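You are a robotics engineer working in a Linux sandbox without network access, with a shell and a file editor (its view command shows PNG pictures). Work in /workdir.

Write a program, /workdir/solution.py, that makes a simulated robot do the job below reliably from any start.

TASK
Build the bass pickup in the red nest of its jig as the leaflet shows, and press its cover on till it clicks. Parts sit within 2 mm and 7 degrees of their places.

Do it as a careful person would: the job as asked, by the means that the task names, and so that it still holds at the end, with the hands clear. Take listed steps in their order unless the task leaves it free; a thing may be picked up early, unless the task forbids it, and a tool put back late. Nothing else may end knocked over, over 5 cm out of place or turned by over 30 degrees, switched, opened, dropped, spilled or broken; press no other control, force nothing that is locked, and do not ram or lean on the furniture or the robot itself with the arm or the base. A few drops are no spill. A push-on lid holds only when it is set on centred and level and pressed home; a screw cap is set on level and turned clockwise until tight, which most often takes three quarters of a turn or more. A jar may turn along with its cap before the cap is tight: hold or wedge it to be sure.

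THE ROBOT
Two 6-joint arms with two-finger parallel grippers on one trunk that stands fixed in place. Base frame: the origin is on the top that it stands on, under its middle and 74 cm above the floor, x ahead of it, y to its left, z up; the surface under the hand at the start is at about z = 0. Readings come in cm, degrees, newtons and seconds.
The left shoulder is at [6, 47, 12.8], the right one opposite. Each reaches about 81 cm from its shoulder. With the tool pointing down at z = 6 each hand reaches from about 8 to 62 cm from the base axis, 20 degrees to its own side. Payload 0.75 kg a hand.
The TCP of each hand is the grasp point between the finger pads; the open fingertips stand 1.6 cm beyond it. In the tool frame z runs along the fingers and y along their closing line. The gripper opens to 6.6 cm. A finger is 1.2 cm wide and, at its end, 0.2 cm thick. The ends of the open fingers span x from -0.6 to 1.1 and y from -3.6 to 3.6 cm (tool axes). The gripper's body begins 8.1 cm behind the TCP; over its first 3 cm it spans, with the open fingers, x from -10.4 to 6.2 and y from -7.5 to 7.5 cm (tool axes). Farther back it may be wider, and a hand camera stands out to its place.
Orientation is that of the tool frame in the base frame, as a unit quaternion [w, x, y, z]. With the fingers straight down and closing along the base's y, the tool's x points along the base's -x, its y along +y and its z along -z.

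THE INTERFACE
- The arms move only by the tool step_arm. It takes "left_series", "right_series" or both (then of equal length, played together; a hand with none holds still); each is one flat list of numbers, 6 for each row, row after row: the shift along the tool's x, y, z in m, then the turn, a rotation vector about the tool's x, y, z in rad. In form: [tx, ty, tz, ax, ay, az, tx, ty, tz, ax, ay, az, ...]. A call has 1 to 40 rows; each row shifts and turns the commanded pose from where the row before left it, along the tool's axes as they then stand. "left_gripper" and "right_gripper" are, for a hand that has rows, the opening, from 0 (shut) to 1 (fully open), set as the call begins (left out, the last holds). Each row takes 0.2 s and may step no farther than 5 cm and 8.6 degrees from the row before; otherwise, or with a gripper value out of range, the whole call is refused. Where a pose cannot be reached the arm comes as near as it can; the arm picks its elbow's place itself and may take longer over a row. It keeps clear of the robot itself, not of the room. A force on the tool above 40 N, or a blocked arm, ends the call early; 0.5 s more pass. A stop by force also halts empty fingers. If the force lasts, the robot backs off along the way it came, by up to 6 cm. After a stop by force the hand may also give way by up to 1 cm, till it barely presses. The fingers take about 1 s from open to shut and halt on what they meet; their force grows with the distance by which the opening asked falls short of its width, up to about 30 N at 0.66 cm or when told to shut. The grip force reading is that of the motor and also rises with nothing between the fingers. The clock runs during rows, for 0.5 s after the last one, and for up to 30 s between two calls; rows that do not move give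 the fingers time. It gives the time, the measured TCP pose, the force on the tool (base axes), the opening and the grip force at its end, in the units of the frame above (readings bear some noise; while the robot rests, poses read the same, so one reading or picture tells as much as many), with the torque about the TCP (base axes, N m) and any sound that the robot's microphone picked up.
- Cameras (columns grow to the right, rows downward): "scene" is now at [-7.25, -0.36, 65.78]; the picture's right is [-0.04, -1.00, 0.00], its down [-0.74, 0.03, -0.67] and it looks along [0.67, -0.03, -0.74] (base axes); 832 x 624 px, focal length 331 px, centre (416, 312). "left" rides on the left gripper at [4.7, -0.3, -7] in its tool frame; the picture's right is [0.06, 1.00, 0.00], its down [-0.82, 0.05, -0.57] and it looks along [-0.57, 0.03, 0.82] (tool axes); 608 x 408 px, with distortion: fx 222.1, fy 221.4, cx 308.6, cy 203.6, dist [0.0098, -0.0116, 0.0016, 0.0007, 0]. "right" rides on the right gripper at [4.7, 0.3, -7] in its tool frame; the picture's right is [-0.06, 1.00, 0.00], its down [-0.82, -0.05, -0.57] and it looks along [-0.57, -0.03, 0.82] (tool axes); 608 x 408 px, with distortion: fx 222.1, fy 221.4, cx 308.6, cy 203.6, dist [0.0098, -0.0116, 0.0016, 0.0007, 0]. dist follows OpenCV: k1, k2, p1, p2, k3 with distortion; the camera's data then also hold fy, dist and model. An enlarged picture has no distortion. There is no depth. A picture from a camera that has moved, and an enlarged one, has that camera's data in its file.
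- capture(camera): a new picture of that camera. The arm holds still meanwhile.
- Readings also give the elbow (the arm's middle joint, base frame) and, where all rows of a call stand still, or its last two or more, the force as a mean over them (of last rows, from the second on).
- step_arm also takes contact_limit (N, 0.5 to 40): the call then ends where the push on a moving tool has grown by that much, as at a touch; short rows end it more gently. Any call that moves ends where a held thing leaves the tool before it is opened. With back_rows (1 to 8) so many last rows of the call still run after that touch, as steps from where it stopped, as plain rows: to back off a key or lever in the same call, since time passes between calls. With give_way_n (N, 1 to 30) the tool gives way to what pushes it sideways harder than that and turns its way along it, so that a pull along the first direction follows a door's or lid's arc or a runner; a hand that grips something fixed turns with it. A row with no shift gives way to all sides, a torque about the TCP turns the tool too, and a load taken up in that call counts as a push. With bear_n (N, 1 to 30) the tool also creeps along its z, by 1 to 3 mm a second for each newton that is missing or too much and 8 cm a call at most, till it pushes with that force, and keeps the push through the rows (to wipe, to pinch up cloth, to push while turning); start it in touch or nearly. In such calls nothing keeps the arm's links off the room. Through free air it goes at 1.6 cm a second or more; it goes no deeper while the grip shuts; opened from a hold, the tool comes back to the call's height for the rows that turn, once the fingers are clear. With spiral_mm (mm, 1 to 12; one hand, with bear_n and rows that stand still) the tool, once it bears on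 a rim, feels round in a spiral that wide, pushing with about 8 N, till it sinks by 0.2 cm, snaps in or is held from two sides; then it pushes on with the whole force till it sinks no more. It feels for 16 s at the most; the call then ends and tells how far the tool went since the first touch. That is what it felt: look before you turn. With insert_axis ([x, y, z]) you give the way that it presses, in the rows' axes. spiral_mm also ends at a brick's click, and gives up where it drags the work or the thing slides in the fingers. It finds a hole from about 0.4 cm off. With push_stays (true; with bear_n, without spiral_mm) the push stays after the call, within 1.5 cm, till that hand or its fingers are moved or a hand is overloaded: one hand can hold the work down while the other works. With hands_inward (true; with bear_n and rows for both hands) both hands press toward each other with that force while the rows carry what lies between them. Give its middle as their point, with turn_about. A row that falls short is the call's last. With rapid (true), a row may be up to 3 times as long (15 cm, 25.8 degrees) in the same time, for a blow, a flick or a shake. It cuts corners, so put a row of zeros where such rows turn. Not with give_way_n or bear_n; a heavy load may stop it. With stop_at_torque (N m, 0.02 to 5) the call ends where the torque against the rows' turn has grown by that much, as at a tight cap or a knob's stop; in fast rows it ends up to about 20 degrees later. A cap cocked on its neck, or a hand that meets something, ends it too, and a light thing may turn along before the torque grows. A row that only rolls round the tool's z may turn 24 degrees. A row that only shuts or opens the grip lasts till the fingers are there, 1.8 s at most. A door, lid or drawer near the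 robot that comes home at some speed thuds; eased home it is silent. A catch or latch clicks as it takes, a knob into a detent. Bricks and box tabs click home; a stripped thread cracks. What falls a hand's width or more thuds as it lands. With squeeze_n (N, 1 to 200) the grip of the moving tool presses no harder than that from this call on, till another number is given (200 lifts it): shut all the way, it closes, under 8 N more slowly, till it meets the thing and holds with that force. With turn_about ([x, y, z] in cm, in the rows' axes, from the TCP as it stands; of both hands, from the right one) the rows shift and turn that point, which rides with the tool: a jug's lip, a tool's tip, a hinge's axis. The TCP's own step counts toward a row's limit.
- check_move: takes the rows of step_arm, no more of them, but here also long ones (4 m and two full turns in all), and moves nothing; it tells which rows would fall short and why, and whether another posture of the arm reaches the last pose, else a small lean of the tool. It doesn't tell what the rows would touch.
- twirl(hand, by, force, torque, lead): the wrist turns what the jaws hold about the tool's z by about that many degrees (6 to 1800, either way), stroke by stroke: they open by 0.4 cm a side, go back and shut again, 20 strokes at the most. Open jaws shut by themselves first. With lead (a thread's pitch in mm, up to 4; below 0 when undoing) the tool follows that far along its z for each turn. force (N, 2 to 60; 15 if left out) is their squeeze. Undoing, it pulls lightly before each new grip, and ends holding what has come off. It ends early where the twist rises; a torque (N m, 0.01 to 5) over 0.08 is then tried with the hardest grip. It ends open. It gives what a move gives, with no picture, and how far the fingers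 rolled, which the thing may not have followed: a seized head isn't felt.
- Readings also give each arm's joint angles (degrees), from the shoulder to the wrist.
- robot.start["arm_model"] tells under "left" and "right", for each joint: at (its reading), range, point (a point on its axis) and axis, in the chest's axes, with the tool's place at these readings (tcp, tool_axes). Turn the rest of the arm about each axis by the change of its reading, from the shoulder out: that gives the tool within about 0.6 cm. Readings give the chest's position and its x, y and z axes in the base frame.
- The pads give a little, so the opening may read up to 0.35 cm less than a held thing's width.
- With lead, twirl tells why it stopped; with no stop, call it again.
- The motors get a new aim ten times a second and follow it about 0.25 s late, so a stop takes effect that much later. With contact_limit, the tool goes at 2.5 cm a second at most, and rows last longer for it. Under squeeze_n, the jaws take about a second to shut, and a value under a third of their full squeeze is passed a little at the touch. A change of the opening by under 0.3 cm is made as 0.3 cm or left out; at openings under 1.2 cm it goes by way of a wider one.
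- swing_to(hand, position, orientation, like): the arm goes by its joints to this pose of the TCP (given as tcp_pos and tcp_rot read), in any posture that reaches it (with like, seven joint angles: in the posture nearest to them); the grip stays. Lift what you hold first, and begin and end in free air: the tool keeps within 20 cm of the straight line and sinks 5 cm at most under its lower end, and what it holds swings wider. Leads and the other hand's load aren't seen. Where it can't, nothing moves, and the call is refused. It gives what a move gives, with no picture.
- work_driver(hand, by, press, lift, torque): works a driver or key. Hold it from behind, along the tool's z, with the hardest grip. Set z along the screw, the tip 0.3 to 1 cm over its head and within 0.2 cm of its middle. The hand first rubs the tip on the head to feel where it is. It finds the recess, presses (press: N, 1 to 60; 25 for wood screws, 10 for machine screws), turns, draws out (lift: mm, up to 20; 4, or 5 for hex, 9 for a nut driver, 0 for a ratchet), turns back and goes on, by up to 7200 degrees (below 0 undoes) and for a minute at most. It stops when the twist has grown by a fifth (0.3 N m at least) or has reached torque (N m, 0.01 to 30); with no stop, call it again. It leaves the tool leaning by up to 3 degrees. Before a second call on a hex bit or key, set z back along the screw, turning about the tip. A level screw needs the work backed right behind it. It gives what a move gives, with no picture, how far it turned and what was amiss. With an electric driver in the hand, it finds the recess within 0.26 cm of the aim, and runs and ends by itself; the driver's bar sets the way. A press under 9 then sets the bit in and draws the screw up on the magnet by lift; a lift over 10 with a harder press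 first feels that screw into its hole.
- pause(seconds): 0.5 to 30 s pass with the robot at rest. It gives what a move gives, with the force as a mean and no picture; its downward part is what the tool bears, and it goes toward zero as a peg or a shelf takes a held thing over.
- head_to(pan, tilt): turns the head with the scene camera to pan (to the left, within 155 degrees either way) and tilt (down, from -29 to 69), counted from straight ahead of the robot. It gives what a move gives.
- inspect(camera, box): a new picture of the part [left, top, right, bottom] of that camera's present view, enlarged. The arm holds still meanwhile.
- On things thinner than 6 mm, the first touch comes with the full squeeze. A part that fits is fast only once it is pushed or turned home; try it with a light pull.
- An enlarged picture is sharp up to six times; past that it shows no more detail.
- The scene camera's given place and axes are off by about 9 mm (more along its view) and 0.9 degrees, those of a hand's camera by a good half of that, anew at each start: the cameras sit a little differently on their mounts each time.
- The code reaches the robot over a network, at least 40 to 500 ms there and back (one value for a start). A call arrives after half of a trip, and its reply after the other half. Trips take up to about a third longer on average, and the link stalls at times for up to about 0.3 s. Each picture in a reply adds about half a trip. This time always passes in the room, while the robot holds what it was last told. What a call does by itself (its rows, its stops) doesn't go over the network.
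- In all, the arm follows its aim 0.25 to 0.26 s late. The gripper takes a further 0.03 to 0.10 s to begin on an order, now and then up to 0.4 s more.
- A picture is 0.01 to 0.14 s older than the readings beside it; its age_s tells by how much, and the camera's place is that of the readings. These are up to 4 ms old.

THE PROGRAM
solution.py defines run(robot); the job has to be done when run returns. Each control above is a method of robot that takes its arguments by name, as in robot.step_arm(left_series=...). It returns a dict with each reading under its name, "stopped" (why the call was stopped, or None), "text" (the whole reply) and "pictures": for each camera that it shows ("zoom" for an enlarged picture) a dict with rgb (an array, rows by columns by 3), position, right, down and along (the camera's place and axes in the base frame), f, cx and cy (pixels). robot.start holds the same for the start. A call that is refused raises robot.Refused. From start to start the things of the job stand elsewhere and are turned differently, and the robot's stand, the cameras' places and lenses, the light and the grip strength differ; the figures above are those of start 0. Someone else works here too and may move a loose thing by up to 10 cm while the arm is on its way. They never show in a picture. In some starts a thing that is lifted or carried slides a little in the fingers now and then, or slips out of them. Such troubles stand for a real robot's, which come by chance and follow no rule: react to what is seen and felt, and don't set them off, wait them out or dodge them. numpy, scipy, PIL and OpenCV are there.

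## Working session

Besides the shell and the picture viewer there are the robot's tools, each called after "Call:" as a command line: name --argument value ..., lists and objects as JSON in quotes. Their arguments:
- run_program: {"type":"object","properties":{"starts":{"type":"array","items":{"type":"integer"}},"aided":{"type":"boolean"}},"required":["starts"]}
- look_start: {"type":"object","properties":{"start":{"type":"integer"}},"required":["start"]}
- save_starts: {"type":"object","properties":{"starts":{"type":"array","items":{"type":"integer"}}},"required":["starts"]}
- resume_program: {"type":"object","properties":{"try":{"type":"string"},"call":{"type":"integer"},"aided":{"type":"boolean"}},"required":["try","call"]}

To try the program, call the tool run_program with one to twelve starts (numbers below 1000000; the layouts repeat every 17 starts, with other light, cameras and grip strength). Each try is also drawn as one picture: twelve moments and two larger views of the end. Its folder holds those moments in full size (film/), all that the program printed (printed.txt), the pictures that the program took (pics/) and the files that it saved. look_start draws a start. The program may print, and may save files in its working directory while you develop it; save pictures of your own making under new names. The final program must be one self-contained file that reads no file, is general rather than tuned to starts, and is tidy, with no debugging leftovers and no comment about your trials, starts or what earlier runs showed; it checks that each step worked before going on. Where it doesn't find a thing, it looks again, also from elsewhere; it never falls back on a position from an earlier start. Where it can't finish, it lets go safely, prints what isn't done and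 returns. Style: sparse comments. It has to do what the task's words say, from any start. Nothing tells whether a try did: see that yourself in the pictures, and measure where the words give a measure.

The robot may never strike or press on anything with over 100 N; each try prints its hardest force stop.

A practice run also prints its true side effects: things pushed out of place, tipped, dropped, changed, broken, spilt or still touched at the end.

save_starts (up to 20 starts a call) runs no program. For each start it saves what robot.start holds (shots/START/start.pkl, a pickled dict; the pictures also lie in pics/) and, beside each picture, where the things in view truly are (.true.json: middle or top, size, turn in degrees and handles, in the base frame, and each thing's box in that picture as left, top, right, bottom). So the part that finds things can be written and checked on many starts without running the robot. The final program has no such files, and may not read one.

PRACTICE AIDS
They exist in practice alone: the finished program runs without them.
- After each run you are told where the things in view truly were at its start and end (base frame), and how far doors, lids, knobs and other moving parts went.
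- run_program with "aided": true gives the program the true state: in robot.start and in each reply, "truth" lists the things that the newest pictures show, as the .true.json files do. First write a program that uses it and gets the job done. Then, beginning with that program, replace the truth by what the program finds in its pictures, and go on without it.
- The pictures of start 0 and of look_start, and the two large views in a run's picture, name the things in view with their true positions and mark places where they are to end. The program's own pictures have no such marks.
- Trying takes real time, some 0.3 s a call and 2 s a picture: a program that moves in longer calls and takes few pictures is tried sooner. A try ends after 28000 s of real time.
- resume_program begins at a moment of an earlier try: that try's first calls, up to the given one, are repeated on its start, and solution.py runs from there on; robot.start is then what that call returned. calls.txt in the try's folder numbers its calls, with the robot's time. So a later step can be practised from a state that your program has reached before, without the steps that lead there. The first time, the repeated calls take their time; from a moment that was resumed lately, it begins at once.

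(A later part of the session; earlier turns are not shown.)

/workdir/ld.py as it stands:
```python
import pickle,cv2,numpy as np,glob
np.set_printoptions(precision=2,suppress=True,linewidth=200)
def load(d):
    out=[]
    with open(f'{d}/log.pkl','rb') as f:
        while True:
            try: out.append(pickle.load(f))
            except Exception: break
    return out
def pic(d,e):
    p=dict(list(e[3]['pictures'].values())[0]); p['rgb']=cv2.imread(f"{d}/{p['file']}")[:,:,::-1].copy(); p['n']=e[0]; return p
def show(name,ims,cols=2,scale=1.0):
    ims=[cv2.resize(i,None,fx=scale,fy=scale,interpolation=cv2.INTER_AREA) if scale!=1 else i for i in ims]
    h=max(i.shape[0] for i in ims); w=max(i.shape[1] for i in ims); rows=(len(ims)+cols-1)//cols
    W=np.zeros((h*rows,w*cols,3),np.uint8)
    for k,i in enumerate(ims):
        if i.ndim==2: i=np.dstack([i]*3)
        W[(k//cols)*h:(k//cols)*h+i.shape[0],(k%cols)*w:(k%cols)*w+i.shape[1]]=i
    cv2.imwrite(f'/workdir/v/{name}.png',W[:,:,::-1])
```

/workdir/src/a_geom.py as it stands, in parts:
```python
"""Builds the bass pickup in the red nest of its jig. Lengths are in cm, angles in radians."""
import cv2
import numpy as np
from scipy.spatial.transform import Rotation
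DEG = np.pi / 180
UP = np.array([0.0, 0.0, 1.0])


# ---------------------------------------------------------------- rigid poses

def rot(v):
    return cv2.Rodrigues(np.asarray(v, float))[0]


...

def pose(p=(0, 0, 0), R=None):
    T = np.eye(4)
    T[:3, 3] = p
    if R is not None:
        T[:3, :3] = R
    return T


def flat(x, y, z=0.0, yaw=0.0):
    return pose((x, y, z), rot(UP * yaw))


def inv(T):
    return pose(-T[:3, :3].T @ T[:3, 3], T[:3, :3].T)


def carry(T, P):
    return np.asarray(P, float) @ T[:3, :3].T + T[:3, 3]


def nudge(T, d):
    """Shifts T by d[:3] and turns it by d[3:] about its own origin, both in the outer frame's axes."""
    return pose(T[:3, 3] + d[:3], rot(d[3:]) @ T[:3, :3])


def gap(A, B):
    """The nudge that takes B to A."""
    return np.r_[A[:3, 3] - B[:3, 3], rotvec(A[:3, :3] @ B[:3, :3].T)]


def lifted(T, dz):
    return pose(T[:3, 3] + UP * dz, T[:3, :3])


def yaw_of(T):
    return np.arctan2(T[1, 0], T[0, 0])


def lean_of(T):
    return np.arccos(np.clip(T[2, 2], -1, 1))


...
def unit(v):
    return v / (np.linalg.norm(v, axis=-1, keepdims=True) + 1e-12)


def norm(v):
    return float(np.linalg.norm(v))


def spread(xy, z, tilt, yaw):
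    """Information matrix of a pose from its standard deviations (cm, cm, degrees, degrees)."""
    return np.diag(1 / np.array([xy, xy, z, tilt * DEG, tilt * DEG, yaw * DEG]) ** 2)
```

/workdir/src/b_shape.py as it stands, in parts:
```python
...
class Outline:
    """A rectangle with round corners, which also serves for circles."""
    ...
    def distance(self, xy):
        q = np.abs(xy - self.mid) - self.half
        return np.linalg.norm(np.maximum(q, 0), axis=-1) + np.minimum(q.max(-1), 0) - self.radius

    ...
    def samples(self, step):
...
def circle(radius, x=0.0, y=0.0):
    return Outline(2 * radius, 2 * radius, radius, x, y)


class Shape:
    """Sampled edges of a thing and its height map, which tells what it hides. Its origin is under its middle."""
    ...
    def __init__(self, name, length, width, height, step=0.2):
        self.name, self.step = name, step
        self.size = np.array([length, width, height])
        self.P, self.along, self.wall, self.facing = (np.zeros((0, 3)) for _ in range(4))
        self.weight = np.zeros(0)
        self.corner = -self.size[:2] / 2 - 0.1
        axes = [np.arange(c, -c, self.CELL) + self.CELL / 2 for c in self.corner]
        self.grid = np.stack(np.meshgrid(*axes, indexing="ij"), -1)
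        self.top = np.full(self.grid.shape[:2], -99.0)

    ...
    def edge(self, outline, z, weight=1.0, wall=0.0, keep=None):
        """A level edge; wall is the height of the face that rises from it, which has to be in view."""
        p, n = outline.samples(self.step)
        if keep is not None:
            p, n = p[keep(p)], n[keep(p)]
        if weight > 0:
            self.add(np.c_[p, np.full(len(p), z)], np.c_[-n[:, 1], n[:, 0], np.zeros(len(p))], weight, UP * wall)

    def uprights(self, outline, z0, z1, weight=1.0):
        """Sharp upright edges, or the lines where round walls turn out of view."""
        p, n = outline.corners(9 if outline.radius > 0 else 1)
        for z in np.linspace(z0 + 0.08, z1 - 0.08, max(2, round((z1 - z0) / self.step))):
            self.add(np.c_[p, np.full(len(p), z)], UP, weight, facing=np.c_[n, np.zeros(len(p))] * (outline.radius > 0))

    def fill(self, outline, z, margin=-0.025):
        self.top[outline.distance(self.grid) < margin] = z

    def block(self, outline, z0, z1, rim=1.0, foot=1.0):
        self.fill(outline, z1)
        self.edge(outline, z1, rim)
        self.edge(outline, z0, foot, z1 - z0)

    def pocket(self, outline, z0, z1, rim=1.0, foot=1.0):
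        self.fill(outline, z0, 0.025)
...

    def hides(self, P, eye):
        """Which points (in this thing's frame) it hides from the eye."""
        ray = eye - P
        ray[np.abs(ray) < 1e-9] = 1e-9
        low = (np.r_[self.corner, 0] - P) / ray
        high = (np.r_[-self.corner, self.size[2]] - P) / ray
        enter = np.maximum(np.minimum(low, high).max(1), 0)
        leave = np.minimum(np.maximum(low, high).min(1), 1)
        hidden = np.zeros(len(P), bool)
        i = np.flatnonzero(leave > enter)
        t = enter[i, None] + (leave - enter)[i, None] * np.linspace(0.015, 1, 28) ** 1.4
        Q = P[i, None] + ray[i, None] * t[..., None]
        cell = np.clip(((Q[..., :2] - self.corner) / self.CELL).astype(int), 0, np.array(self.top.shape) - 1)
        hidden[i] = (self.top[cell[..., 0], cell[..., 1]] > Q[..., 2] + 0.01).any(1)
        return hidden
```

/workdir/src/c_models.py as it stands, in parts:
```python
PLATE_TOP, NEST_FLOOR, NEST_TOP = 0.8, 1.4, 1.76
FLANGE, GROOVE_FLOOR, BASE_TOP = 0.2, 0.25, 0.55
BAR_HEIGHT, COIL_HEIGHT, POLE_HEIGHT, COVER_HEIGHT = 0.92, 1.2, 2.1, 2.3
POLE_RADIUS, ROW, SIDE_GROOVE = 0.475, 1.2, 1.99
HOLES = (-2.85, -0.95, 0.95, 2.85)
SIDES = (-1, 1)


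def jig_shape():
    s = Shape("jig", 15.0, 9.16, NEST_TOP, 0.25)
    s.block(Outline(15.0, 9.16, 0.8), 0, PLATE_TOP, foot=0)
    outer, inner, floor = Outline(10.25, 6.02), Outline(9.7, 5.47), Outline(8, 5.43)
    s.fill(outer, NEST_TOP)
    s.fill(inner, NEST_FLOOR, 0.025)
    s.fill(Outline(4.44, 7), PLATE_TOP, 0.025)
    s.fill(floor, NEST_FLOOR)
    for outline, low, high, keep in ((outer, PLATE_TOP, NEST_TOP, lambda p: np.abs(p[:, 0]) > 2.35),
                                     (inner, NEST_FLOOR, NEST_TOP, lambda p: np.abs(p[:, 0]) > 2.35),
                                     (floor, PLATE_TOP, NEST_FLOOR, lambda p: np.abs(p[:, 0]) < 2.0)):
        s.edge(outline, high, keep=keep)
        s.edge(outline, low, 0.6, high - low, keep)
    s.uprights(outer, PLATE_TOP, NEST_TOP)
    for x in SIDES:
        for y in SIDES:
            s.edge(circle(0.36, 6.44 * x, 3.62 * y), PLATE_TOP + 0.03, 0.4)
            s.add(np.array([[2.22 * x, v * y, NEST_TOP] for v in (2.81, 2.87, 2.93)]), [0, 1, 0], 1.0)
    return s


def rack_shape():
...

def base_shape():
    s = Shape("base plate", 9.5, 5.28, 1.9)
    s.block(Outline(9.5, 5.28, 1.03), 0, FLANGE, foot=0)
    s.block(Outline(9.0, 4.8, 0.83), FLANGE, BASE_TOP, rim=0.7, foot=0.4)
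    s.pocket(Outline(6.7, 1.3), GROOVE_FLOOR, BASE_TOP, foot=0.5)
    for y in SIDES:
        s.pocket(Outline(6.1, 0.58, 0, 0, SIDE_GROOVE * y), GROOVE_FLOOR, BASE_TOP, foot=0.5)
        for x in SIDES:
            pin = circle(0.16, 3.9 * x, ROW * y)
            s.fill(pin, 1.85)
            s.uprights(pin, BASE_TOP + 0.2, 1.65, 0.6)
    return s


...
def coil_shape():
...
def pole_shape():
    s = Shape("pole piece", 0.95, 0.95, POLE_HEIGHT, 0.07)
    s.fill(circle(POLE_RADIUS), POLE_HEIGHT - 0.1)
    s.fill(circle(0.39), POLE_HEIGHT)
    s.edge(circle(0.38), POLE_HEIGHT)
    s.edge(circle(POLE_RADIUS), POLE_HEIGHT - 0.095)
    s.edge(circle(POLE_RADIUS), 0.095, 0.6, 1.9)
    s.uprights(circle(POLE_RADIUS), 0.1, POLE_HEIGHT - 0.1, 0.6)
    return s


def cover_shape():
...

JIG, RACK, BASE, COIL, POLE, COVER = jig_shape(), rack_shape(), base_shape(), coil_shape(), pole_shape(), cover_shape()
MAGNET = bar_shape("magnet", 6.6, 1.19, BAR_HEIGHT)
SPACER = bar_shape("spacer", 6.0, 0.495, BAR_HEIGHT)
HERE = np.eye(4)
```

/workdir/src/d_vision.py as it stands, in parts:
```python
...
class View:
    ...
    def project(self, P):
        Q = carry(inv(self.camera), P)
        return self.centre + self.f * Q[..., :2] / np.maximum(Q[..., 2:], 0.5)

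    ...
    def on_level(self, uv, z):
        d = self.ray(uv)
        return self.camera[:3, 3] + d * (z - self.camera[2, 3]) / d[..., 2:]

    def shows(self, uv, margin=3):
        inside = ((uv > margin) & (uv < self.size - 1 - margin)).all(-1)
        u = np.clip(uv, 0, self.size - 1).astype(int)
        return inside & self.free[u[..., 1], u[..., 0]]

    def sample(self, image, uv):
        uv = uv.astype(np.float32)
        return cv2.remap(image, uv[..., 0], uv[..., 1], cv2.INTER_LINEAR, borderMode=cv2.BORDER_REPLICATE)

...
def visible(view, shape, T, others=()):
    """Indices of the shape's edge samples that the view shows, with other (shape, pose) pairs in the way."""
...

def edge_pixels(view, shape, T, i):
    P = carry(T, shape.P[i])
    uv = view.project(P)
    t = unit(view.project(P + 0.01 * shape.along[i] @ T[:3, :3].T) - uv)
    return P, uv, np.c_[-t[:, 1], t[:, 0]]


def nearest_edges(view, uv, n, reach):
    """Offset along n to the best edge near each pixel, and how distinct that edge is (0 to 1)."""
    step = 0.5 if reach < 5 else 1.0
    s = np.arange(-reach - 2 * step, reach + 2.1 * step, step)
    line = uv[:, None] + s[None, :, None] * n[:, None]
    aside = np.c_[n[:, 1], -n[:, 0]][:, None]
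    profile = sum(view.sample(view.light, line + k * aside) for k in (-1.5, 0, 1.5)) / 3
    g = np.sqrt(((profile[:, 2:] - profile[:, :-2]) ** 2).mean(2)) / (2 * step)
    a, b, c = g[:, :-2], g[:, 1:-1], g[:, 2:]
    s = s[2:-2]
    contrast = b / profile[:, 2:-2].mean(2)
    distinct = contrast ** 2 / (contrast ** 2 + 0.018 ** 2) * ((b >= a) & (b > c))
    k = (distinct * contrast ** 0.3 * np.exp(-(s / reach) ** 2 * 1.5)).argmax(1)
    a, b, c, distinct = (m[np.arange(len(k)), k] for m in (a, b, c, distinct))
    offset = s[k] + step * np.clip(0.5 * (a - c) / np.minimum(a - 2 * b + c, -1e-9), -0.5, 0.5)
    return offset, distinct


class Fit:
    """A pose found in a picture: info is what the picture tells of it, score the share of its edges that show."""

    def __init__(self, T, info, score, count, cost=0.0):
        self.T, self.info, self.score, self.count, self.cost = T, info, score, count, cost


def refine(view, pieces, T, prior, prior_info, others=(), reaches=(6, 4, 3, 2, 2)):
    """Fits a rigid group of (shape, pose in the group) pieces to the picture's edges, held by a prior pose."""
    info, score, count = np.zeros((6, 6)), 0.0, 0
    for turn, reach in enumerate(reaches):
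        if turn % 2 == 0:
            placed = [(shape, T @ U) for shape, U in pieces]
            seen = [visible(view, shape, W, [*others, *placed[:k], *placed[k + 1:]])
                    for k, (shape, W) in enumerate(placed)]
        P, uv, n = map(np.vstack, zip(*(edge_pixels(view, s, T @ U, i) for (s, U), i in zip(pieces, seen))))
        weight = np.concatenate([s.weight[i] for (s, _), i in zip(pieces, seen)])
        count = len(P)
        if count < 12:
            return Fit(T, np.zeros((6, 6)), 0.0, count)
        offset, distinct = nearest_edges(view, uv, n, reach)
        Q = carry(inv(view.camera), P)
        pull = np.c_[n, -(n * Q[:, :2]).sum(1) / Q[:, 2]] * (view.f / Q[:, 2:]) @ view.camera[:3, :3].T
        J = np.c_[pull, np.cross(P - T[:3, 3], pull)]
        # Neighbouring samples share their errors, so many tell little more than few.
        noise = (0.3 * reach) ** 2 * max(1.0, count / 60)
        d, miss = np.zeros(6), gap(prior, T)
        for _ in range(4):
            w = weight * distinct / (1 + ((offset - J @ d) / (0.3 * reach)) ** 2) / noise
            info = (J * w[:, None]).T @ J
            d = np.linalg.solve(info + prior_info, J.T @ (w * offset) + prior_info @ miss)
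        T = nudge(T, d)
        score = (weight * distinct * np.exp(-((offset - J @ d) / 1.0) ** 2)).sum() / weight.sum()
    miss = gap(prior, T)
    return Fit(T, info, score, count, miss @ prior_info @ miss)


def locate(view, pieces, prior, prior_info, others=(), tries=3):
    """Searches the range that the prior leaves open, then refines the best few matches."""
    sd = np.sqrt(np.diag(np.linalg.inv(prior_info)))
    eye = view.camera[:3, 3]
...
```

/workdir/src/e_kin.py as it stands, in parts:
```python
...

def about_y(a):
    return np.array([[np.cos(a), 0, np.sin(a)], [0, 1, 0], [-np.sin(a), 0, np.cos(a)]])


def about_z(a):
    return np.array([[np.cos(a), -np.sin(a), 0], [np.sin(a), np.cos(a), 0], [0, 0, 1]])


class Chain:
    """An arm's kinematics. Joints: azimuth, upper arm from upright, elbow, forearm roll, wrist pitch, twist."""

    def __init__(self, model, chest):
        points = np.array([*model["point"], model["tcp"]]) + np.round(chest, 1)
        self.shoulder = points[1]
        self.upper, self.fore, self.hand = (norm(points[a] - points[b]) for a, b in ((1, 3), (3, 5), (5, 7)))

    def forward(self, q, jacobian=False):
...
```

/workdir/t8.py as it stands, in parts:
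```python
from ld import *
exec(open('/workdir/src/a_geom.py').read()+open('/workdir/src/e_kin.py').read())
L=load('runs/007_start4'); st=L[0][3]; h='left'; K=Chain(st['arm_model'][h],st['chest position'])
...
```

View /workdir/v/a.png

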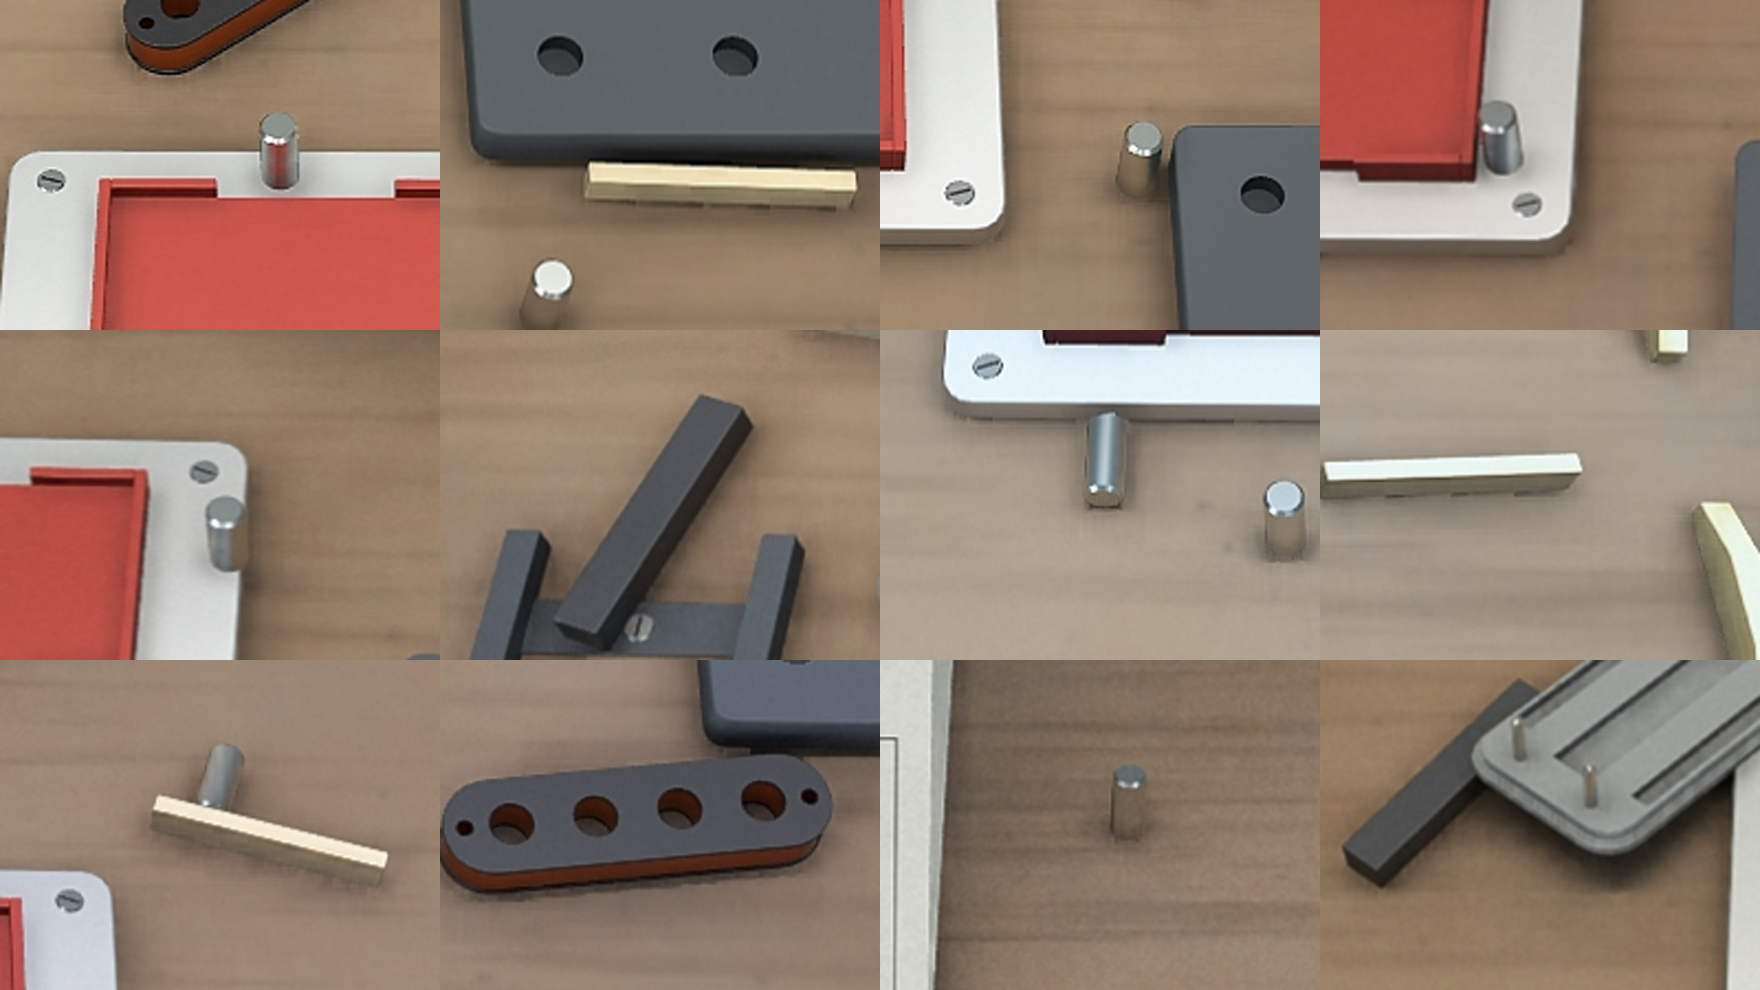

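```bash
cd /workdir; cp -r src src_old; python3 - <<'E'
import re
a=open('src/a_geom.py').read()
a=a.replace('''def pose(p=(0, 0, 0), R=None):''','''def about_y(a):
    return np.array([[np.cos(a), 0, np.sin(a)], [0, 1, 0], [-np.sin(a), 0, np.cos(a)]])


def about_z(a):
    return np.array([[np.cos(a), -np.sin(a), 0], [np.sin(a), np.cos(a), 0], [0, 0, 1]])


def pose(p=(0, 0, 0), R=None):''').replace('rot(UP * yaw)','about_z(yaw)')
a=a.replace('''def lifted(T, dz):''','''def lever(arm):
    """Turns a nudge about one point into the same motion about a point that lies this far from it."""
    A = np.eye(6)
    A[:3, 3:] = np.cross(np.eye(3), arm).T
    return A


def both(R):
    """The rotation R as it acts on a nudge."""
    return np.kron(np.eye(2), R[:3, :3])


def lifted(T, dz):''')
a=a.replace('''def spread(xy, z, tilt, yaw):
    """Information matrix of a pose from its standard deviations (cm, cm, degrees, degrees)."""
    return np.diag(1 / np.array([xy, xy, z, tilt * DEG, tilt * DEG, yaw * DEG]) ** 2)
''','''def ramp(x, low, high):
    return np.clip((x - low) / (high - low), 0, 1)


def spread(xy, z, tilt, yaw):
    """Covariance of a pose from its standard deviations (cm, cm, degrees, degrees)."""
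    return np.diag(np.r_[np.ones(2) * xy, z, np.ones(2) * tilt * DEG, yaw * DEG] ** 2)
''')
a=a.replace('import cv2\n','import itertools\n\nimport cv2\n').replace('UP = np.array([0.0, 0.0, 1.0])\n','UP = np.array([0.0, 0.0, 1.0])\nHERE = np.eye(4)\nSIDES = (-1, 1)\n')
open('src/a_geom.py','w').write(a)
k=open('src/e_kin.py').read()
k=re.sub(r'def about_y.*?class Chain','class Chain',k,flags=re.S); open('src/e_kin.py','w').write(k)
b=open('src/b_shape.py').read()
b=b.replace('''        self.weight = np.zeros(0)
''','''        self.weight = np.zeros(0)
        self.solids = []
''').replace('''        self.fill(outline, z1)
        self.edge(outline, z1, rim)
        self.edge(outline, z0, foot, z1 - z0)

    def pocket''','''        self.solids.append((outline, z1))
        self.fill(outline, z1)
        self.edge(outline, z1, rim)
        self.edge(outline, z0, foot, z1 - z0)

    def pocket''').replace('''    def hides(self, P, eye):''','''    def distance(self, P):
        """How far points (in this thing's frame) are from its bulk; below zero inside it."""
        return np.min([np.maximum(outline.distance(P[..., :2]), np.abs(P[..., 2] - top / 2) - top / 2)
                       for outline, top in self.solids], 0)

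    def hull(self, step=1.0):
        """Points round the foot and the top of each of its solids."""
        rings = [np.vstack([outline.samples(step)[0], outline.corners(1)[0]]) for outline, _ in self.solids]
        return [np.vstack([np.c_[ring, np.full(len(ring), z)] for z in (0, top)])
                for ring, (_, top) in zip(rings, self.solids)]

    def hides(self, P, eye):''')
open('src/b_shape.py','w').write(b)
c=open('src/c_models.py').read()
c=c.replace('SIDES = (-1, 1)\n','').replace('HERE = np.eye(4)\n','')
c=c.replace('''    s.uprights(outer, PLATE_TOP, NEST_TOP)
    for x in SIDES:
''','''    s.uprights(outer, PLATE_TOP, NEST_TOP)
    s.solids.append((floor, NEST_FLOOR))
    for x in SIDES:
        s.solids.append((Outline(2.9, 6.02, 0, 3.675 * x), NEST_TOP))
''').replace('''            s.fill(pin, 1.85)
''','''            s.fill(pin, 1.85)
            s.solids.append((pin, PIN_TOP))
''').replace('FLANGE, GROOVE_FLOOR, BASE_TOP = 0.2, 0.25, 0.55','FLANGE, GROOVE_FLOOR, BASE_TOP, PIN_TOP = 0.2, 0.25, 0.55, 1.9').replace('9.5, 5.28, 1.9)','9.5, 5.28, PIN_TOP)')
c=c.replace('''    s.fill(circle(POLE_RADIUS), POLE_HEIGHT - 0.1)
''','''    s.solids.append((circle(POLE_RADIUS), POLE_HEIGHT))
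    s.fill(circle(POLE_RADIUS), POLE_HEIGHT - 0.1)
''')
c=c.replace('''def base_shape():''','''def rest_shape():
    s = Shape("rest", 6.8, 4.3, 1.0)
    s.block(Outline(5.2, 1.2), 0, 0.2, foot=0)
    for x in SIDES:
        s.block(Outline(0.8, 4.3, 0, 3.0 * x), 0, 1.0, foot=0.6)
    return s


def base_shape():''').replace('JIG, RACK, BASE, COIL, POLE, COVER = jig_shape(), rack_shape(), base_shape(), coil_shape(), pole_shape(), cover_shape()','JIG, RACK, REST = jig_shape(), rack_shape(), rest_shape()\nBASE, COIL, POLE, COVER = base_shape(), coil_shape(), pole_shape(), cover_shape()')
open('src/c_models.py','w').write(c)
d=open('src/d_vision.py').read()
d=d[:d.index('def edge_pixels')]+'''def in_sight(view, pieces, T, others):
    """Points, directions and weights of the edge samples that show of a rigid group of (shape, pose) pieces."""
    placed = [(shape, T @ U) for shape, U in pieces]
    P, along, weight = [], [], []
    for k, (shape, U) in enumerate(pieces):
        i = visible(view, shape, T @ U, [*others, *placed[:k], *placed[k + 1:]])
        P.append(carry(U, shape.P[i]))
        along.append(shape.along[i] @ U[:3, :3].T)
        weight.append(shape.weight[i])
    return np.vstack(P), np.vstack(along), np.concatenate(weight)


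def edge_pixels(view, T, P, along):
    uv = view.project(carry(T, P))
    t = unit(view.project(carry(T, P + 0.01 * along)) - uv)
    return uv, np.c_[-t[:, 1], t[:, 0]]


def pixel_motion(view, T, P, n):
    """How far the points' pixels move along n for a nudge of T."""
    P = carry(T, P)
    Q = carry(inv(view.camera), P)
    pull = np.c_[n, -(n * Q[:, :2]).sum(1) / Q[:, 2]] * (view.f / Q[:, 2:]) @ view.camera[:3, :3].T
    return np.c_[pull, np.cross(P - T[:3, 3], pull)]


'''+d[d.index('def nearest_edges'):d.index('class Fit')]+'''class Fit:
    """A pose found in a picture. info and pull are what the picture alone tells of it (curvature and slope of its
    likelihood), score is the share of its edges that show, and surprise how far it lies from what was expected."""

    def __init__(self, T, count, score=0.0, info=np.zeros((6, 6)), pull=np.zeros(6), surprise=0.0):
        self.T, self.count, self.score, self.info, self.pull, self.surprise = T, count, score, info, pull, surprise
        self.merit = score * min(1, count / 30) - 0.004 * surprise


def refine(view, pieces, T, prior, doubt, others=(), reaches=(4, 3, 2, 2)):
    """Fits a rigid group of pieces to the picture's edges, from T on, held by a prior pose and its covariance."""
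    hold = np.linalg.inv(doubt)
    for turn, reach in enumerate(reaches):
        if turn % 2 == 0:
            P, along, weight = in_sight(view, pieces, T, others)
        if len(P) < 12:
            return Fit(T, len(P))
        uv, n = edge_pixels(view, T, P, along)
        offset, distinct = nearest_edges(view, uv, n, reach)
        J = pixel_motion(view, T, P, n)
        # Neighbouring samples share their errors, so many tell little more than few.
        noise = (0.3 * reach) ** 2 * max(1.0, len(P) / 60)
        d, miss = np.zeros(6), gap(prior, T)
        for _ in range(4):
            w = weight * distinct / (1 + ((offset - J @ d) / (0.3 * reach)) ** 2) / noise
            info = (J * w[:, None]).T @ J
            d = np.linalg.solve(info + hold, J.T @ (w * offset) + hold @ miss)
        T = nudge(T, d)
    left, miss = offset - J @ d, gap(prior, T)
    score = (weight * distinct * np.exp(-left ** 2)).sum() / weight.sum()
    return Fit(T, len(P), score, info, J.T @ (w * left), miss @ hold @ miss)


def variants(J, n, doubt, step, most=110):
    """Nudges that cover the ways in which a thing's outline may differ from the expected one, other than by a shift."""
    root = np.linalg.cholesky(doubt)
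    bent = J @ root
    bent -= n @ np.linalg.lstsq(n, bent, rcond=None)[0]
    _, size, ways = np.linalg.svd(bent / np.sqrt(len(n)), full_matrices=False)
    while True:
        strides = step / np.maximum(size, 1e-6)
        grid = np.array(list(itertools.product(*(np.arange(-int(2.5 / s), int(2.5 / s) + 1) * s for s in strides))))
        grid = grid[np.linalg.norm(grid, axis=1) < 2.7]
        if len(grid) <= most:
            return grid @ ways @ root.T
        step *= 1.2


def locate(view, pieces, prior, doubt, others=(), tries=3):
    """Searches the range that the prior leaves open, then refines the best few matches."""
    P, along, weight = in_sight(view, pieces, prior, others)
    if len(P) < 12:
        return Fit(prior, len(P))
    P, along, weight = (a[::len(P) // 200 + 1] for a in (P, along, weight))
    uv, n = edge_pixels(view, prior, P, along)
    shifts = np.vstack([pixel_motion(view, prior, P, np.tile(axis, (len(P), 1))).mean(0) for axis in np.eye(2)])
    wander = np.sqrt(np.linalg.eigvalsh(shifts @ doubt @ shifts.T)[-1])
    shrink = int(np.clip(round(min(np.ptp(uv, axis=0).max() / 45, wander / 4)), 1, 6))
    reach = int(np.clip(2.7 * wander / shrink, 3, 70))
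    grain = cv2.copyMakeBorder(view.grain(shrink), *[reach + 1] * 4, cv2.BORDER_CONSTANT, value=0)
    across, down = cv2.split(grain)
    span = np.arange(-reach, reach + 1) ** 2
    far = (span[:, None] + span[None]) / reach ** 2
    hold, found = np.linalg.inv(doubt), []
    for d in variants(pixel_motion(view, prior, P, n), n, doubt, 1.3 * shrink):
        T = nudge(prior, d)
        moved, m = edge_pixels(view, T, P, along)
        moved += (uv - moved).mean(0)
        cells = np.clip(((moved + 0.5) / shrink).astype(int) + 1, 0, np.array(across.shape[::-1]) - len(far))
        total = np.zeros(far.shape, np.float32)
        for (u, v), (a, b), w in zip(cells.tolist(), m.tolist(), weight.tolist()):
            window = np.s_[v:v + len(far), u:u + len(far)]
            total += across[window] * (w * (a * a - b * b)) + down[window] * (w * 2 * a * b)
        total = total / weight.sum() - 0.04 * far - 0.002 * d @ hold @ d
        for _ in range(2):
            v, u = np.unravel_index(total.argmax(), total.shape)
            found.append((total[v, u], T, moved + np.array([u - reach, v - reach]) * shrink))
            total[max(v - 2, 0):v + 3, max(u - 2, 0):u + 3] = -1
    fits = []
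    for _, T, goal in sorted(found, key=lambda item: -item[0])[:tries]:
        for _ in range(3):
            uv, n = edge_pixels(view, T, P, along)
            J = pixel_motion(view, T, P, n) * 5 / shrink / np.sqrt(len(P))
            miss = ((goal - uv) * n).sum(1) * 5 / shrink / np.sqrt(len(P))
            T = nudge(T, np.linalg.solve(J.T @ J + hold, J.T @ miss + hold @ gap(prior, T)))
        wide = (2 + 2 * shrink, 2 + shrink, 3, 3, 2, 2)
        fits.append(refine(view, pieces, T, prior, doubt, others, wide))
    return max(fits, key=lambda fit: fit.merit)

'''
d=d.replace('''    def sample(self, image, uv):''','''    def blot(self, hulls, grow=0):
        """The pixels that convex bodies cover, each given by its corner points."""
        mask = np.zeros(self.free.shape, np.uint8)
        for P in hulls:
            corners = cv2.convexHull(np.round(self.project(P)).astype(np.int32))
            cv2.fillConvexPoly(mask, corners, 1)
            if grow:
                cv2.polylines(mask, [corners], True, 1, 2 * grow)
        return mask > 0

    def sample(self, image, uv):''')
open('src/d_vision.py','w').write(d)
E
cat > src/h_survey.py <<'E'

# ---------------------------------------------------------------- the survey of the table

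TABLE_X, TABLE_Y = (1.0, 68.0), (-48.0, 54.0)
ON_SIDE, ON_FLANK = about_y(90 * DEG), rot([90 * DEG, 0, 0])


class Thing:
    """Something on the table, with its pose and the covariance of that pose."""

    def __init__(self, shape, T, doubt):
        self.shape, self.T, self.doubt = shape, T, doubt
        self.middle = carry(T, UP * shape.size[2] / 2)


def postures(shape):
    """The ways in which a shape can lie on a level face, as its poses there."""
    turns = [np.eye(3)] + {POLE: [ON_SIDE], SPACER: [ON_FLANK], MAGNET: [ON_FLANK]}.get(shape, [])
    return [pose(UP * (np.abs(R) @ shape.size)[2] / 2 - R[:, 2] * shape.size[2] / 2, R) for R in turns]


def mosaic(tiles):
    """Joins enlarged pictures of one camera."""
    f = np.mean([t["f"] for t in tiles])
    low = np.min([np.array([-t["cx"], -t["cy"]]) * f / t["f"] for t in tiles], 0)
    high = np.max([(np.array(t["rgb"].shape[1::-1]) - [t["cx"], t["cy"]]) * f / t["f"] for t in tiles], 0)
    size = tuple((high - low).astype(int))
    total = np.zeros((*size[::-1], 4), np.float32)
    for t in tiles:
        k = f / t["f"]
        place = np.c_[k * np.eye(2), (k - 1) / 2 - low - k * np.array([t["cx"], t["cy"]])]
        rows, columns = (np.minimum(np.arange(n), np.arange(n)[::-1]) for n in t["rgb"].shape[:2])
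        layer = np.dstack([t["rgb"], np.ones(t["rgb"].shape[:2])]) * np.minimum.outer(rows, columns)[..., None]
        total += cv2.warpAffine(layer.astype(np.float32), place, size)
    return {"rgb": (total[..., :3] / np.maximum(total[..., 3:], 1e-3)).astype(np.uint8), "f": f,
            "cx": -low[0], "cy": -low[1]}


def disc(radius):
    return cv2.getStructuringElement(cv2.MORPH_ELLIPSE, (2 * int(radius) + 1,) * 2)


def peaks(score, least, apart, most):
    score = score.copy()
    for _ in range(most):
        cell = np.unravel_index(score.argmax(), score.shape)
        if score[cell] < least:
            return
        yield cell, score[cell]
        cv2.circle(score, (int(cell[1]), int(cell[0])), int(apart), -1, -1)


class Survey(View):
    """The table as the head's camera sees it. Each thing found is struck out of the maps of colours."""

    def __init__(self, tiles, camera):
        super().__init__(mosaic(tiles), camera)
        self.scale = self.f / norm(camera[:3, 3] - [30, 0, 0])
        light = np.log(self.light - 32)
        warmth, level = light[..., 0] - light[..., 2], light.mean(2)
        middle = self.blot([np.array([[x, y, 0.0] for x in (8, 48) for y in (-30, 40)])])
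        warmth -= np.median(warmth[middle])
        level -= np.median(level[middle])
        wood = ((np.abs(warmth) < 0.15) & (np.abs(level) < 0.3)).astype(np.float32)
        window = (int(14 * self.scale),) * 2
        warmth, level = (m - cv2.blur(m * wood, window) / (cv2.blur(wood, window) + 0.02) for m in (warmth, level))
        self.grey = ramp(-warmth, 0.1, 0.22)
        self.pale = ramp(level, 0.18, 0.36)
        self.red = (warmth > 0.4) & (light[..., 1] - light[..., 2] < 0.45 * (light[..., 0] - light[..., 1]))
        self.marked = (np.abs(warmth) > 0.2) | (level > 0.33)
        self.open = np.ones(self.free.shape, bool)
        self.paper = np.zeros(self.free.shape, bool)

    def strike(self, shape, T):
        self.open &= ~self.blot([carry(T, P) for P in shape.hull()], 2)

    def strike_big(self):
        """Strikes out what is too large to be a part: the leaflets and the robot."""
        solid = cv2.morphologyEx(((self.grey > 0.5) & self.open).astype(np.uint8), cv2.MORPH_OPEN, disc(self.scale))
        for contour in cv2.findContours(solid, cv2.RETR_EXTERNAL, cv2.CHAIN_APPROX_SIMPLE)[0]:
            x, y, w, h = cv2.boundingRect(contour)
            at_border = min(x, y, self.size[0] - x - w, self.size[1] - y - h) < 4
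            if cv2.contourArea(contour) > (20 if at_border else 200) * self.scale ** 2:
                region = cv2.fillConvexPoly(np.zeros_like(solid), cv2.convexHull(contour), 1)
                region = cv2.dilate(region, disc(4)) > 0
                self.open &= ~region
                if self.pale[region].mean() > 0.3:
                    self.paper |= region

    def from_above(self, image, z, cell):
        x, y = np.meshgrid(np.arange(*TABLE_X, cell), np.arange(*TABLE_Y, cell), indexing="ij")
        uv = self.project(np.dstack([x, y, np.full(x.shape, z)]))
        return self.sample((image * self.open).astype(np.float32), uv) * self.shows(uv)

    def patches(self, shape, colour, most):
        """Level poses at which a patch of the colour has the shape's plan."""
        cell = float(np.clip(shape.size[1] / 8, 0.125, 0.3))
        above = self.from_above(colour, 0.75 * shape.solids[0][1], cell)
        axis = np.arange(-(count := int(norm(shape.size[:2]) / 2 / cell) + 6), count + 1) * cell
        grid = np.stack(np.meshgrid(axis, axis, indexing="ij"), -1)
        yaws, scores = np.arange(0, np.pi, 5 * DEG), []
        for yaw in yaws:
            d = np.min([outline.distance(grid @ about_z(yaw)[:2, :2]) for outline, _ in shape.solids], 0)
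            inside, ring = d < 0, (d > 0.2) & (d < 0.8)
            scores.append(cv2.filter2D(above, -1, inside / inside.sum() - ring / ring.sum()))
        best = np.argmax(scores, 0)
        return [(flat(TABLE_X[0] + i * cell, TABLE_Y[0] + j * cell, 0, yaws[best[i, j]]), score)
                for (i, j), score in peaks(np.max(scores, 0), 0.3, 0.4 * shape.size[0] / cell, most)]

    def jig(self):
        red = cv2.morphologyEx(self.red.astype(np.uint8), cv2.MORPH_OPEN, disc(1))
        red = cv2.dilate(red, disc(1.5 * self.scale))
        fits = []
        for contour in cv2.findContours(red, cv2.RETR_EXTERNAL, cv2.CHAIN_APPROX_SIMPLE)[0]:
            corners = self.on_level(contour[:, 0], NEST_FLOOR)[:, :2].astype(np.float32)
            (x, y), sides, angle = cv2.minAreaRect(corners)
            if 11 < max(sides) < 17 and 7 < min(sides) < 12:
                guess = flat(x, y, 0, (angle + 90 * (sides[0] < sides[1])) * DEG)
                fits.append(locate(self, [(JIG, HERE)], guess, spread(0.5, 1.0, 1.0, 3)))
        return max(fits, key=lambda fit: fit.score, default=None)

    def parts(self, shape, count, others):
        """The best matches of a shape, count at the most."""
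        found = []
        for guess, colour in self.patches(shape, self.pale if shape in (COVER, SPACER) else self.grey, count + 3):
            near = neighbours(others, guess, shape.size[0] / 2 + 2)
            options = [(guess @ U, spread(0.3, 0.25, 0.5, 3)) for U in postures(shape)]
            fits = [locate(self, [(shape, HERE)], T, doubt, near) for T, doubt in options]
            fit = max(fits, key=lambda fit: fit.merit + 0.04 * (fit is fits[0]))
            if fit.score < 0.7 and near:
                leaning = locate(self, [(shape, HERE)], lifted(guess, 0.4), spread(0.4, 0.3, 6, 4), near)
                fit = max(fit, leaning, key=lambda fit: fit.merit)
            if LOG: LOG(shape.name, guess[:2, 3], colour, fit.score, fit.count, np.degrees(lean_of(fit.T)))
            if fit.score > 0.45:
                found.append((fit.score + 0.5 * colour, fit))
        fits = [fit for rank, fit in sorted(found, key=lambda item: -item[0])[:count] if rank > 0.85]
        for fit in fits:
            self.strike(shape, fit.T)
        return fits

    def poles(self, others):
        """Pole pieces: specks of grey on the wood, and edges on the jig or the rack that are not theirs."""
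        specks = cv2.GaussianBlur(self.from_above(self.grey, 1.5, 0.125), (0, 0), 2.4)
        specks -= 2 * cv2.GaussianBlur(specks, (0, 0), 10)
        spots = [np.array([TABLE_X[0] + i * 0.125, TABLE_Y[0] + j * 0.125, 1.5]) for (i, j), _ in peaks(specks, 0.08, 9, 24)]
        spots = [(self.project(P), 0.0) for P in spots]
        for shape, T in others:
            if shape in (JIG, RACK):
                strange = self.blot([carry(T, shape.hull()[0])]).astype(np.uint8)
                for other, U in neighbours(others, T, 9):
                    for u, v in self.project(carry(U, other.P[visible(self, other, U)])).astype(int).tolist():
                        cv2.circle(strange, (u, v), int(0.2 * self.scale), 0, -1)
                energy = cv2.GaussianBlur(np.linalg.norm(self.grain(1), axis=2) * strange, (0, 0), 0.5 * self.scale)
                spots += [(np.array([u, v]), shape.solids[0][1]) for (v, u), _ in peaks(energy, 0.07, 1.5 * self.scale, 4)]
        found = []
        for uv, floor in spots:
            x, y, _ = self.on_level(uv, floor + (1.2 if floor else POLE_HEIGHT))
            near = neighbours(others, flat(x, y), 3)
            guesses = [flat(x, y, floor)]
            if not floor:
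                guesses += [flat(*self.on_level(uv, PLATE_TOP + POLE_HEIGHT)[:2], PLATE_TOP)] * any(s is JIG for s, _ in near)
            fits = [locate(self, [(POLE, HERE)], T, spread(0.45 if floor else 0.2, 0.06, 1, 1), near, 2) for T in guesses]
            if max(fit.score for fit in fits) < 0.62:
                x, y, _ = self.on_level(uv, floor + 0.8)
                for yaw in np.arange(-75, 90, 30) * DEG + np.arctan2(y, x + 7) + np.pi:
                    fits.append(locate(self, [(POLE, HERE)], flat(x, y, floor, yaw) @ postures(POLE)[1], spread(0.3, 0.06, 1, 12), near, 2))
            fits = [fit for fit in fits if supported(POLE, fit.T, near)]
            if fits:
                found.append(max(fits, key=lambda fit: fit.merit - 0.06 * (lean_of(fit.T) > 1)))
                if LOG: LOG('pole', found[-1].T[:3, 3], floor, found[-1].score, found[-1].count, np.degrees(lean_of(found[-1].T)))
        kept = []
        for fit in sorted(found, key=lambda fit: -fit.merit):
            if fit.merit > 0.33 and all(norm(middle_of(POLE, fit.T) - middle_of(POLE, k.T)) > 1.2 for k in kept):
                kept.append(fit)
        return kept


def middle_of(shape, T):
    return carry(T, UP * shape.size[2] / 2)


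def neighbours(placed, T, reach):
    return [(shape, U) for shape, U in placed if shape.distance(carry(inv(U), T[:3, 3])) < reach]


def supported(shape, T, others):
    """Whether a thing at T stands on the table or on one of the others, and in none of them."""
    middle = middle_of(shape, T)
    foot = middle - UP * (np.abs(T[2, :3]) @ shape.size) / 2
    room = [other.distance(carry(inv(U), [middle, foot])) for other, U in others]
    return all(a > 0.2 and b > -0.25 for a, b in room) and min([foot[2]] + [b for _, b in room]) < 0.25

LOG = None
E
cat > geo.py <<'E'
import glob as _g
exec(''.join(open(f).read() for f in sorted(_g.glob('/workdir/src/[a-z]_*.py'))))
from ld import *
def cam_of(p): 
    R=np.c_[p['right'],p['down'],p['along']]; U,_,V=np.linalg.svd(R); return pose(p['position'],U@V)
def draw(view,pieces,T,others=(),up=1.0,im=None,col=(0,255,0),r=12):
    if im is None: im=cv2.resize(view.rgb,None,fx=up,fy=up,interpolation=cv2.INTER_CUBIC)
    P,_,_=in_sight(view,pieces,T,others)
    for u in (view.project(carry(T,P))+0.5)*up-0.5:
        cv2.circle(im,(int(round(u[0]*16)),int(round(u[1]*16))),r,col,-1,cv2.LINE_AA,4)
    return im
E
cat > sv.py <<'E'
import geo,sys,time,json
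from geo import *
RUNS=['004_start17','004_start1','004_start2','007_start4','004_start5','007_start8','007_start10','004_start16']
def tiles_of(r):
    d='runs/'+r; L=load(d); E=[e for e in L if e[1]=='inspect' and e[2]['camera']=='scene'][:6]
    s=int(r.split('start')[1])%17
    truth=json.load(open(sorted(glob.glob(f'shots/{s}/pics/*scene*.true.json'))[0]))['things']
    return [pic(d,e) for e in E],truth
if __name__=='__main__':
    if len(sys.argv)>1: geo.LOG=lambda *a:print('   ',*[np.round(x,2) if not isinstance(x,str) else x for x in a])
    for r in [RUNS[int(k)] for k in sys.argv[1:]] or RUNS:
        T,truth=tiles_of(r); t0=time.time(); S=Survey(T,cam_of(T[0])); j=S.jig()
        S.camera=flat(*j.T[:2,3],0,yaw_of(j.T))@inv(j.T)@S.camera; J=flat(*j.T[:2,3],0,yaw_of(j.T))
        S.strike(JIG,J); S.strike_big(); placed=[(JIG,J)]; out=[]
        for shape,n in ((RACK,1),(BASE,1),(COVER,1),(COIL,2),(REST,1),(MAGNET,1),(SPACER,2)):
            for f in S.parts(shape,n,placed): placed.append((shape,f.T)); out.append((shape,f))
        t1=time.time()
        for f in S.poles(placed): placed.append((POLE,f.T)); out.append((POLE,f))
        o=[]
        for s,f in out:
            c=[t for t in truth if s.name.split()[-1] in t['name']]
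            e=min([norm(middle_of(s,f.T)[:2]-t['centre'][:2]) for t in c],default=0)
            o.append(f"{s.name[:3]} {f.score:.2f}"+(f" T{np.degrees(lean_of(f.T)):.0f}" if lean_of(f.T)>.04 else '')+(f" z{f.T[2,3]:.1f}" if f.T[2,3]>.3 else '')+(f" BAD{middle_of(s,f.T).round(0)}" if e>2 else ''))
        print(r,f'{t1-t0:.0f}+{time.time()-t1:.0f}s jig {j.score:.2f} n={len(out)}',' | '.join(o))
        im=S.rgb.copy(); im[~S.open]=im[~S.open]*0.8
        for s,U in placed: draw(S,[(s,HERE)],U,im=im,r=10)
        cv2.imwrite(f'v/sv_{r}.png',im[:,:,::-1])
E
python3 sv.py 2
```

```text
    rack [ 27.7 -17.7] 0.66 0.94 356 0.2
    rack [22.3 21. ] 0.43 0.12 356 0.14
    rack [ 24.4 -12.3] 0.34 0.19 356 0.2
    rack [ 24.4 -23.1] 0.33 0.14 356 0.03
    base plate [20.5 19.8] 0.89 0.48 532 0.25
    base plate [23.2 22.2] 0.43 0.17 536 0.03
    base plate [19.3 16.2] 0.38 0.27 533 0.09
    base plate [ 43.  -18.6] 0.34 0.23 546 0.12
    cover [ 41.8 -18.3] 0.83 0.89 438 0.3
    cover [ 25. -48.] 0.4 0.23 330 0.34
    cover [ 34. -48.] 0.4 0.26 439 0.22
    cover [ 39.7 -15. ] 0.37 0.38 438 0.25
    coil [33.49 22.72] 0.79 0.93 298 0.35
    coil [44.99  2.89] 0.74 0.95 298 0.38
    coil [24.58 18.7 ] 0.51 0.26 287 6.37
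    coil [22.56  9.21] 0.47 0.26 297 11.79
    coil [30.04 23.88] 0.4 0.54 298 0.98
    rest [25.3 18.6] 0.89 0.66 195 1.31
    rest [23.5  9. ] 0.6 0.36 180 0.11
    rest [25.  21.3] 0.38 0.2 153 6.25
    rest [ 29.5 -41.7] 0.34 0.29 198 0.03
    magnet [23.16  8.82] 0.98 0.92 211 0.37
    magnet [21.68 10.9 ] 0.54 0.6 211 1.88
    magnet [24.65  6.74] 0.53 0.61 211 1.43
    magnet [ 29.26 -41.31] 0.47 0.59 219 90.31
    spacer [ 22.5  -15.25] 0.97 0.87 188 0.49
    spacer [ 24. -38.] 0.93 0.47 187 90.02
    spacer [21.75 -1.  ] 0.84 0.88 184 0.42
    spacer [ 32.25 -38.  ] 0.64 0.3 186 0.14
    spacer [ 23.5  -47.12] 0.62 0.54 187 90.17
    pole [37.62  2.51  0.8 ] 0.0 0.78 191 0.25
    pole [30.96 -8.88  0.01] 0.0 0.75 192 0.57
    pole [ 16.81 -22.77   0.  ] 0.0 0.69 190 0.28
    pole [14.15 -8.16  0.  ] 0.0 0.65 190 0.57
    pole [36.26 12.37  0.01] 0.0 0.76 191 0.6
    pole [ 29.26 -30.54   0.  ] 0.0 0.71 192 0.78
    pole [ 19.29 -10.93   0.01] 0.0 0.71 191 1.07
    pole [ 37.19 -10.59   0.  ] 0.0 0.71 193 0.56
    pole [ 24.76 -41.28   0.49] 0.0 0.47 178 89.81
    pole [ 30.96 -42.59   0.48] 0.0 0.46 153 90.56
    pole [24.98 22.42  0.47] 0.0 0.4 107 89.85
    pole [ 25.9  -40.83  -0.01] 0.0 0.35 192 0.23
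    pole [ 28.77 -43.54   0.5 ] 0.0 0.35 193 90.07
    pole [22.08 23.2  -0.01] 0.0 0.38 147 0.01
    pole [ 28.49 -40.85  -0.02] 0.0 0.37 192 0.36
    pole [ 25.25 -40.8    0.02] 0.0 0.34 192 0.36
    pole [ 24.78 -41.28   0.48] 0.0 0.47 178 90.05
    pole [23.11 20.05  0.04] 0.0 0.37 165 0.47
    pole [24.37 18.35  0.48] 0.0 0.41 150 90.04
    pole [20.9  15.69 -0.  ] 0.0 0.34 148 0.4
    pole [24.19 16.62  0.49] 0.0 0.39 164 89.98
    pole [19.66 23.79 -0.01] 0.0 0.33 148 0.18
    pole [37.61  2.51  0.81] 0.8 0.78 191 0.22
    pole [30.62  3.6   1.31] 0.8 0.33 184 89.96
    pole [30.82  3.57  1.25] 0.8 0.32 184 90.16
    pole [30.45  5.    1.3 ] 0.8 0.32 181 89.78
    pole [ 23.84 -17.5    1.89] 1.4 0.31 170 89.74
    pole [ 23.25 -15.01   1.41] 1.4 0.18 179 0.15
    pole [ 23.73 -13.08   1.89] 1.4 0.34 169 90.11
    pole [ 23.83 -17.73   1.88] 1.4 0.29 169 89.84
004_start2 5+5s jig 0.90 n=24 rac 0.94 z0.4 | bas 0.48 | cov 0.89 | coi 0.93 | coi 0.95 | res 0.66 | mag 0.92 | spa 0.87 | spa 0.88 | pol 0.78 z0.8 | pol 0.76 | pol 0.75 | pol 0.71 | pol 0.71 | pol 0.71 | pol 0.69 | pol 0.65 | pol 0.47 T90 z0.5 BAD[ 24. -41.   0.] | pol 0.46 T91 z0.5 BAD[ 32. -42.   0.] | pol 0.41 T90 z0.5 BAD[23. 18.  0.] | pol 0.38 BAD[22. 23.  1.] | pol 0.40 T90 z0.5 BAD[24. 23.  0.] | pol 0.39 T90 z0.5 BAD[23. 17.  0.] | pol 0.37 BAD[ 28. -41.   1.]
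```

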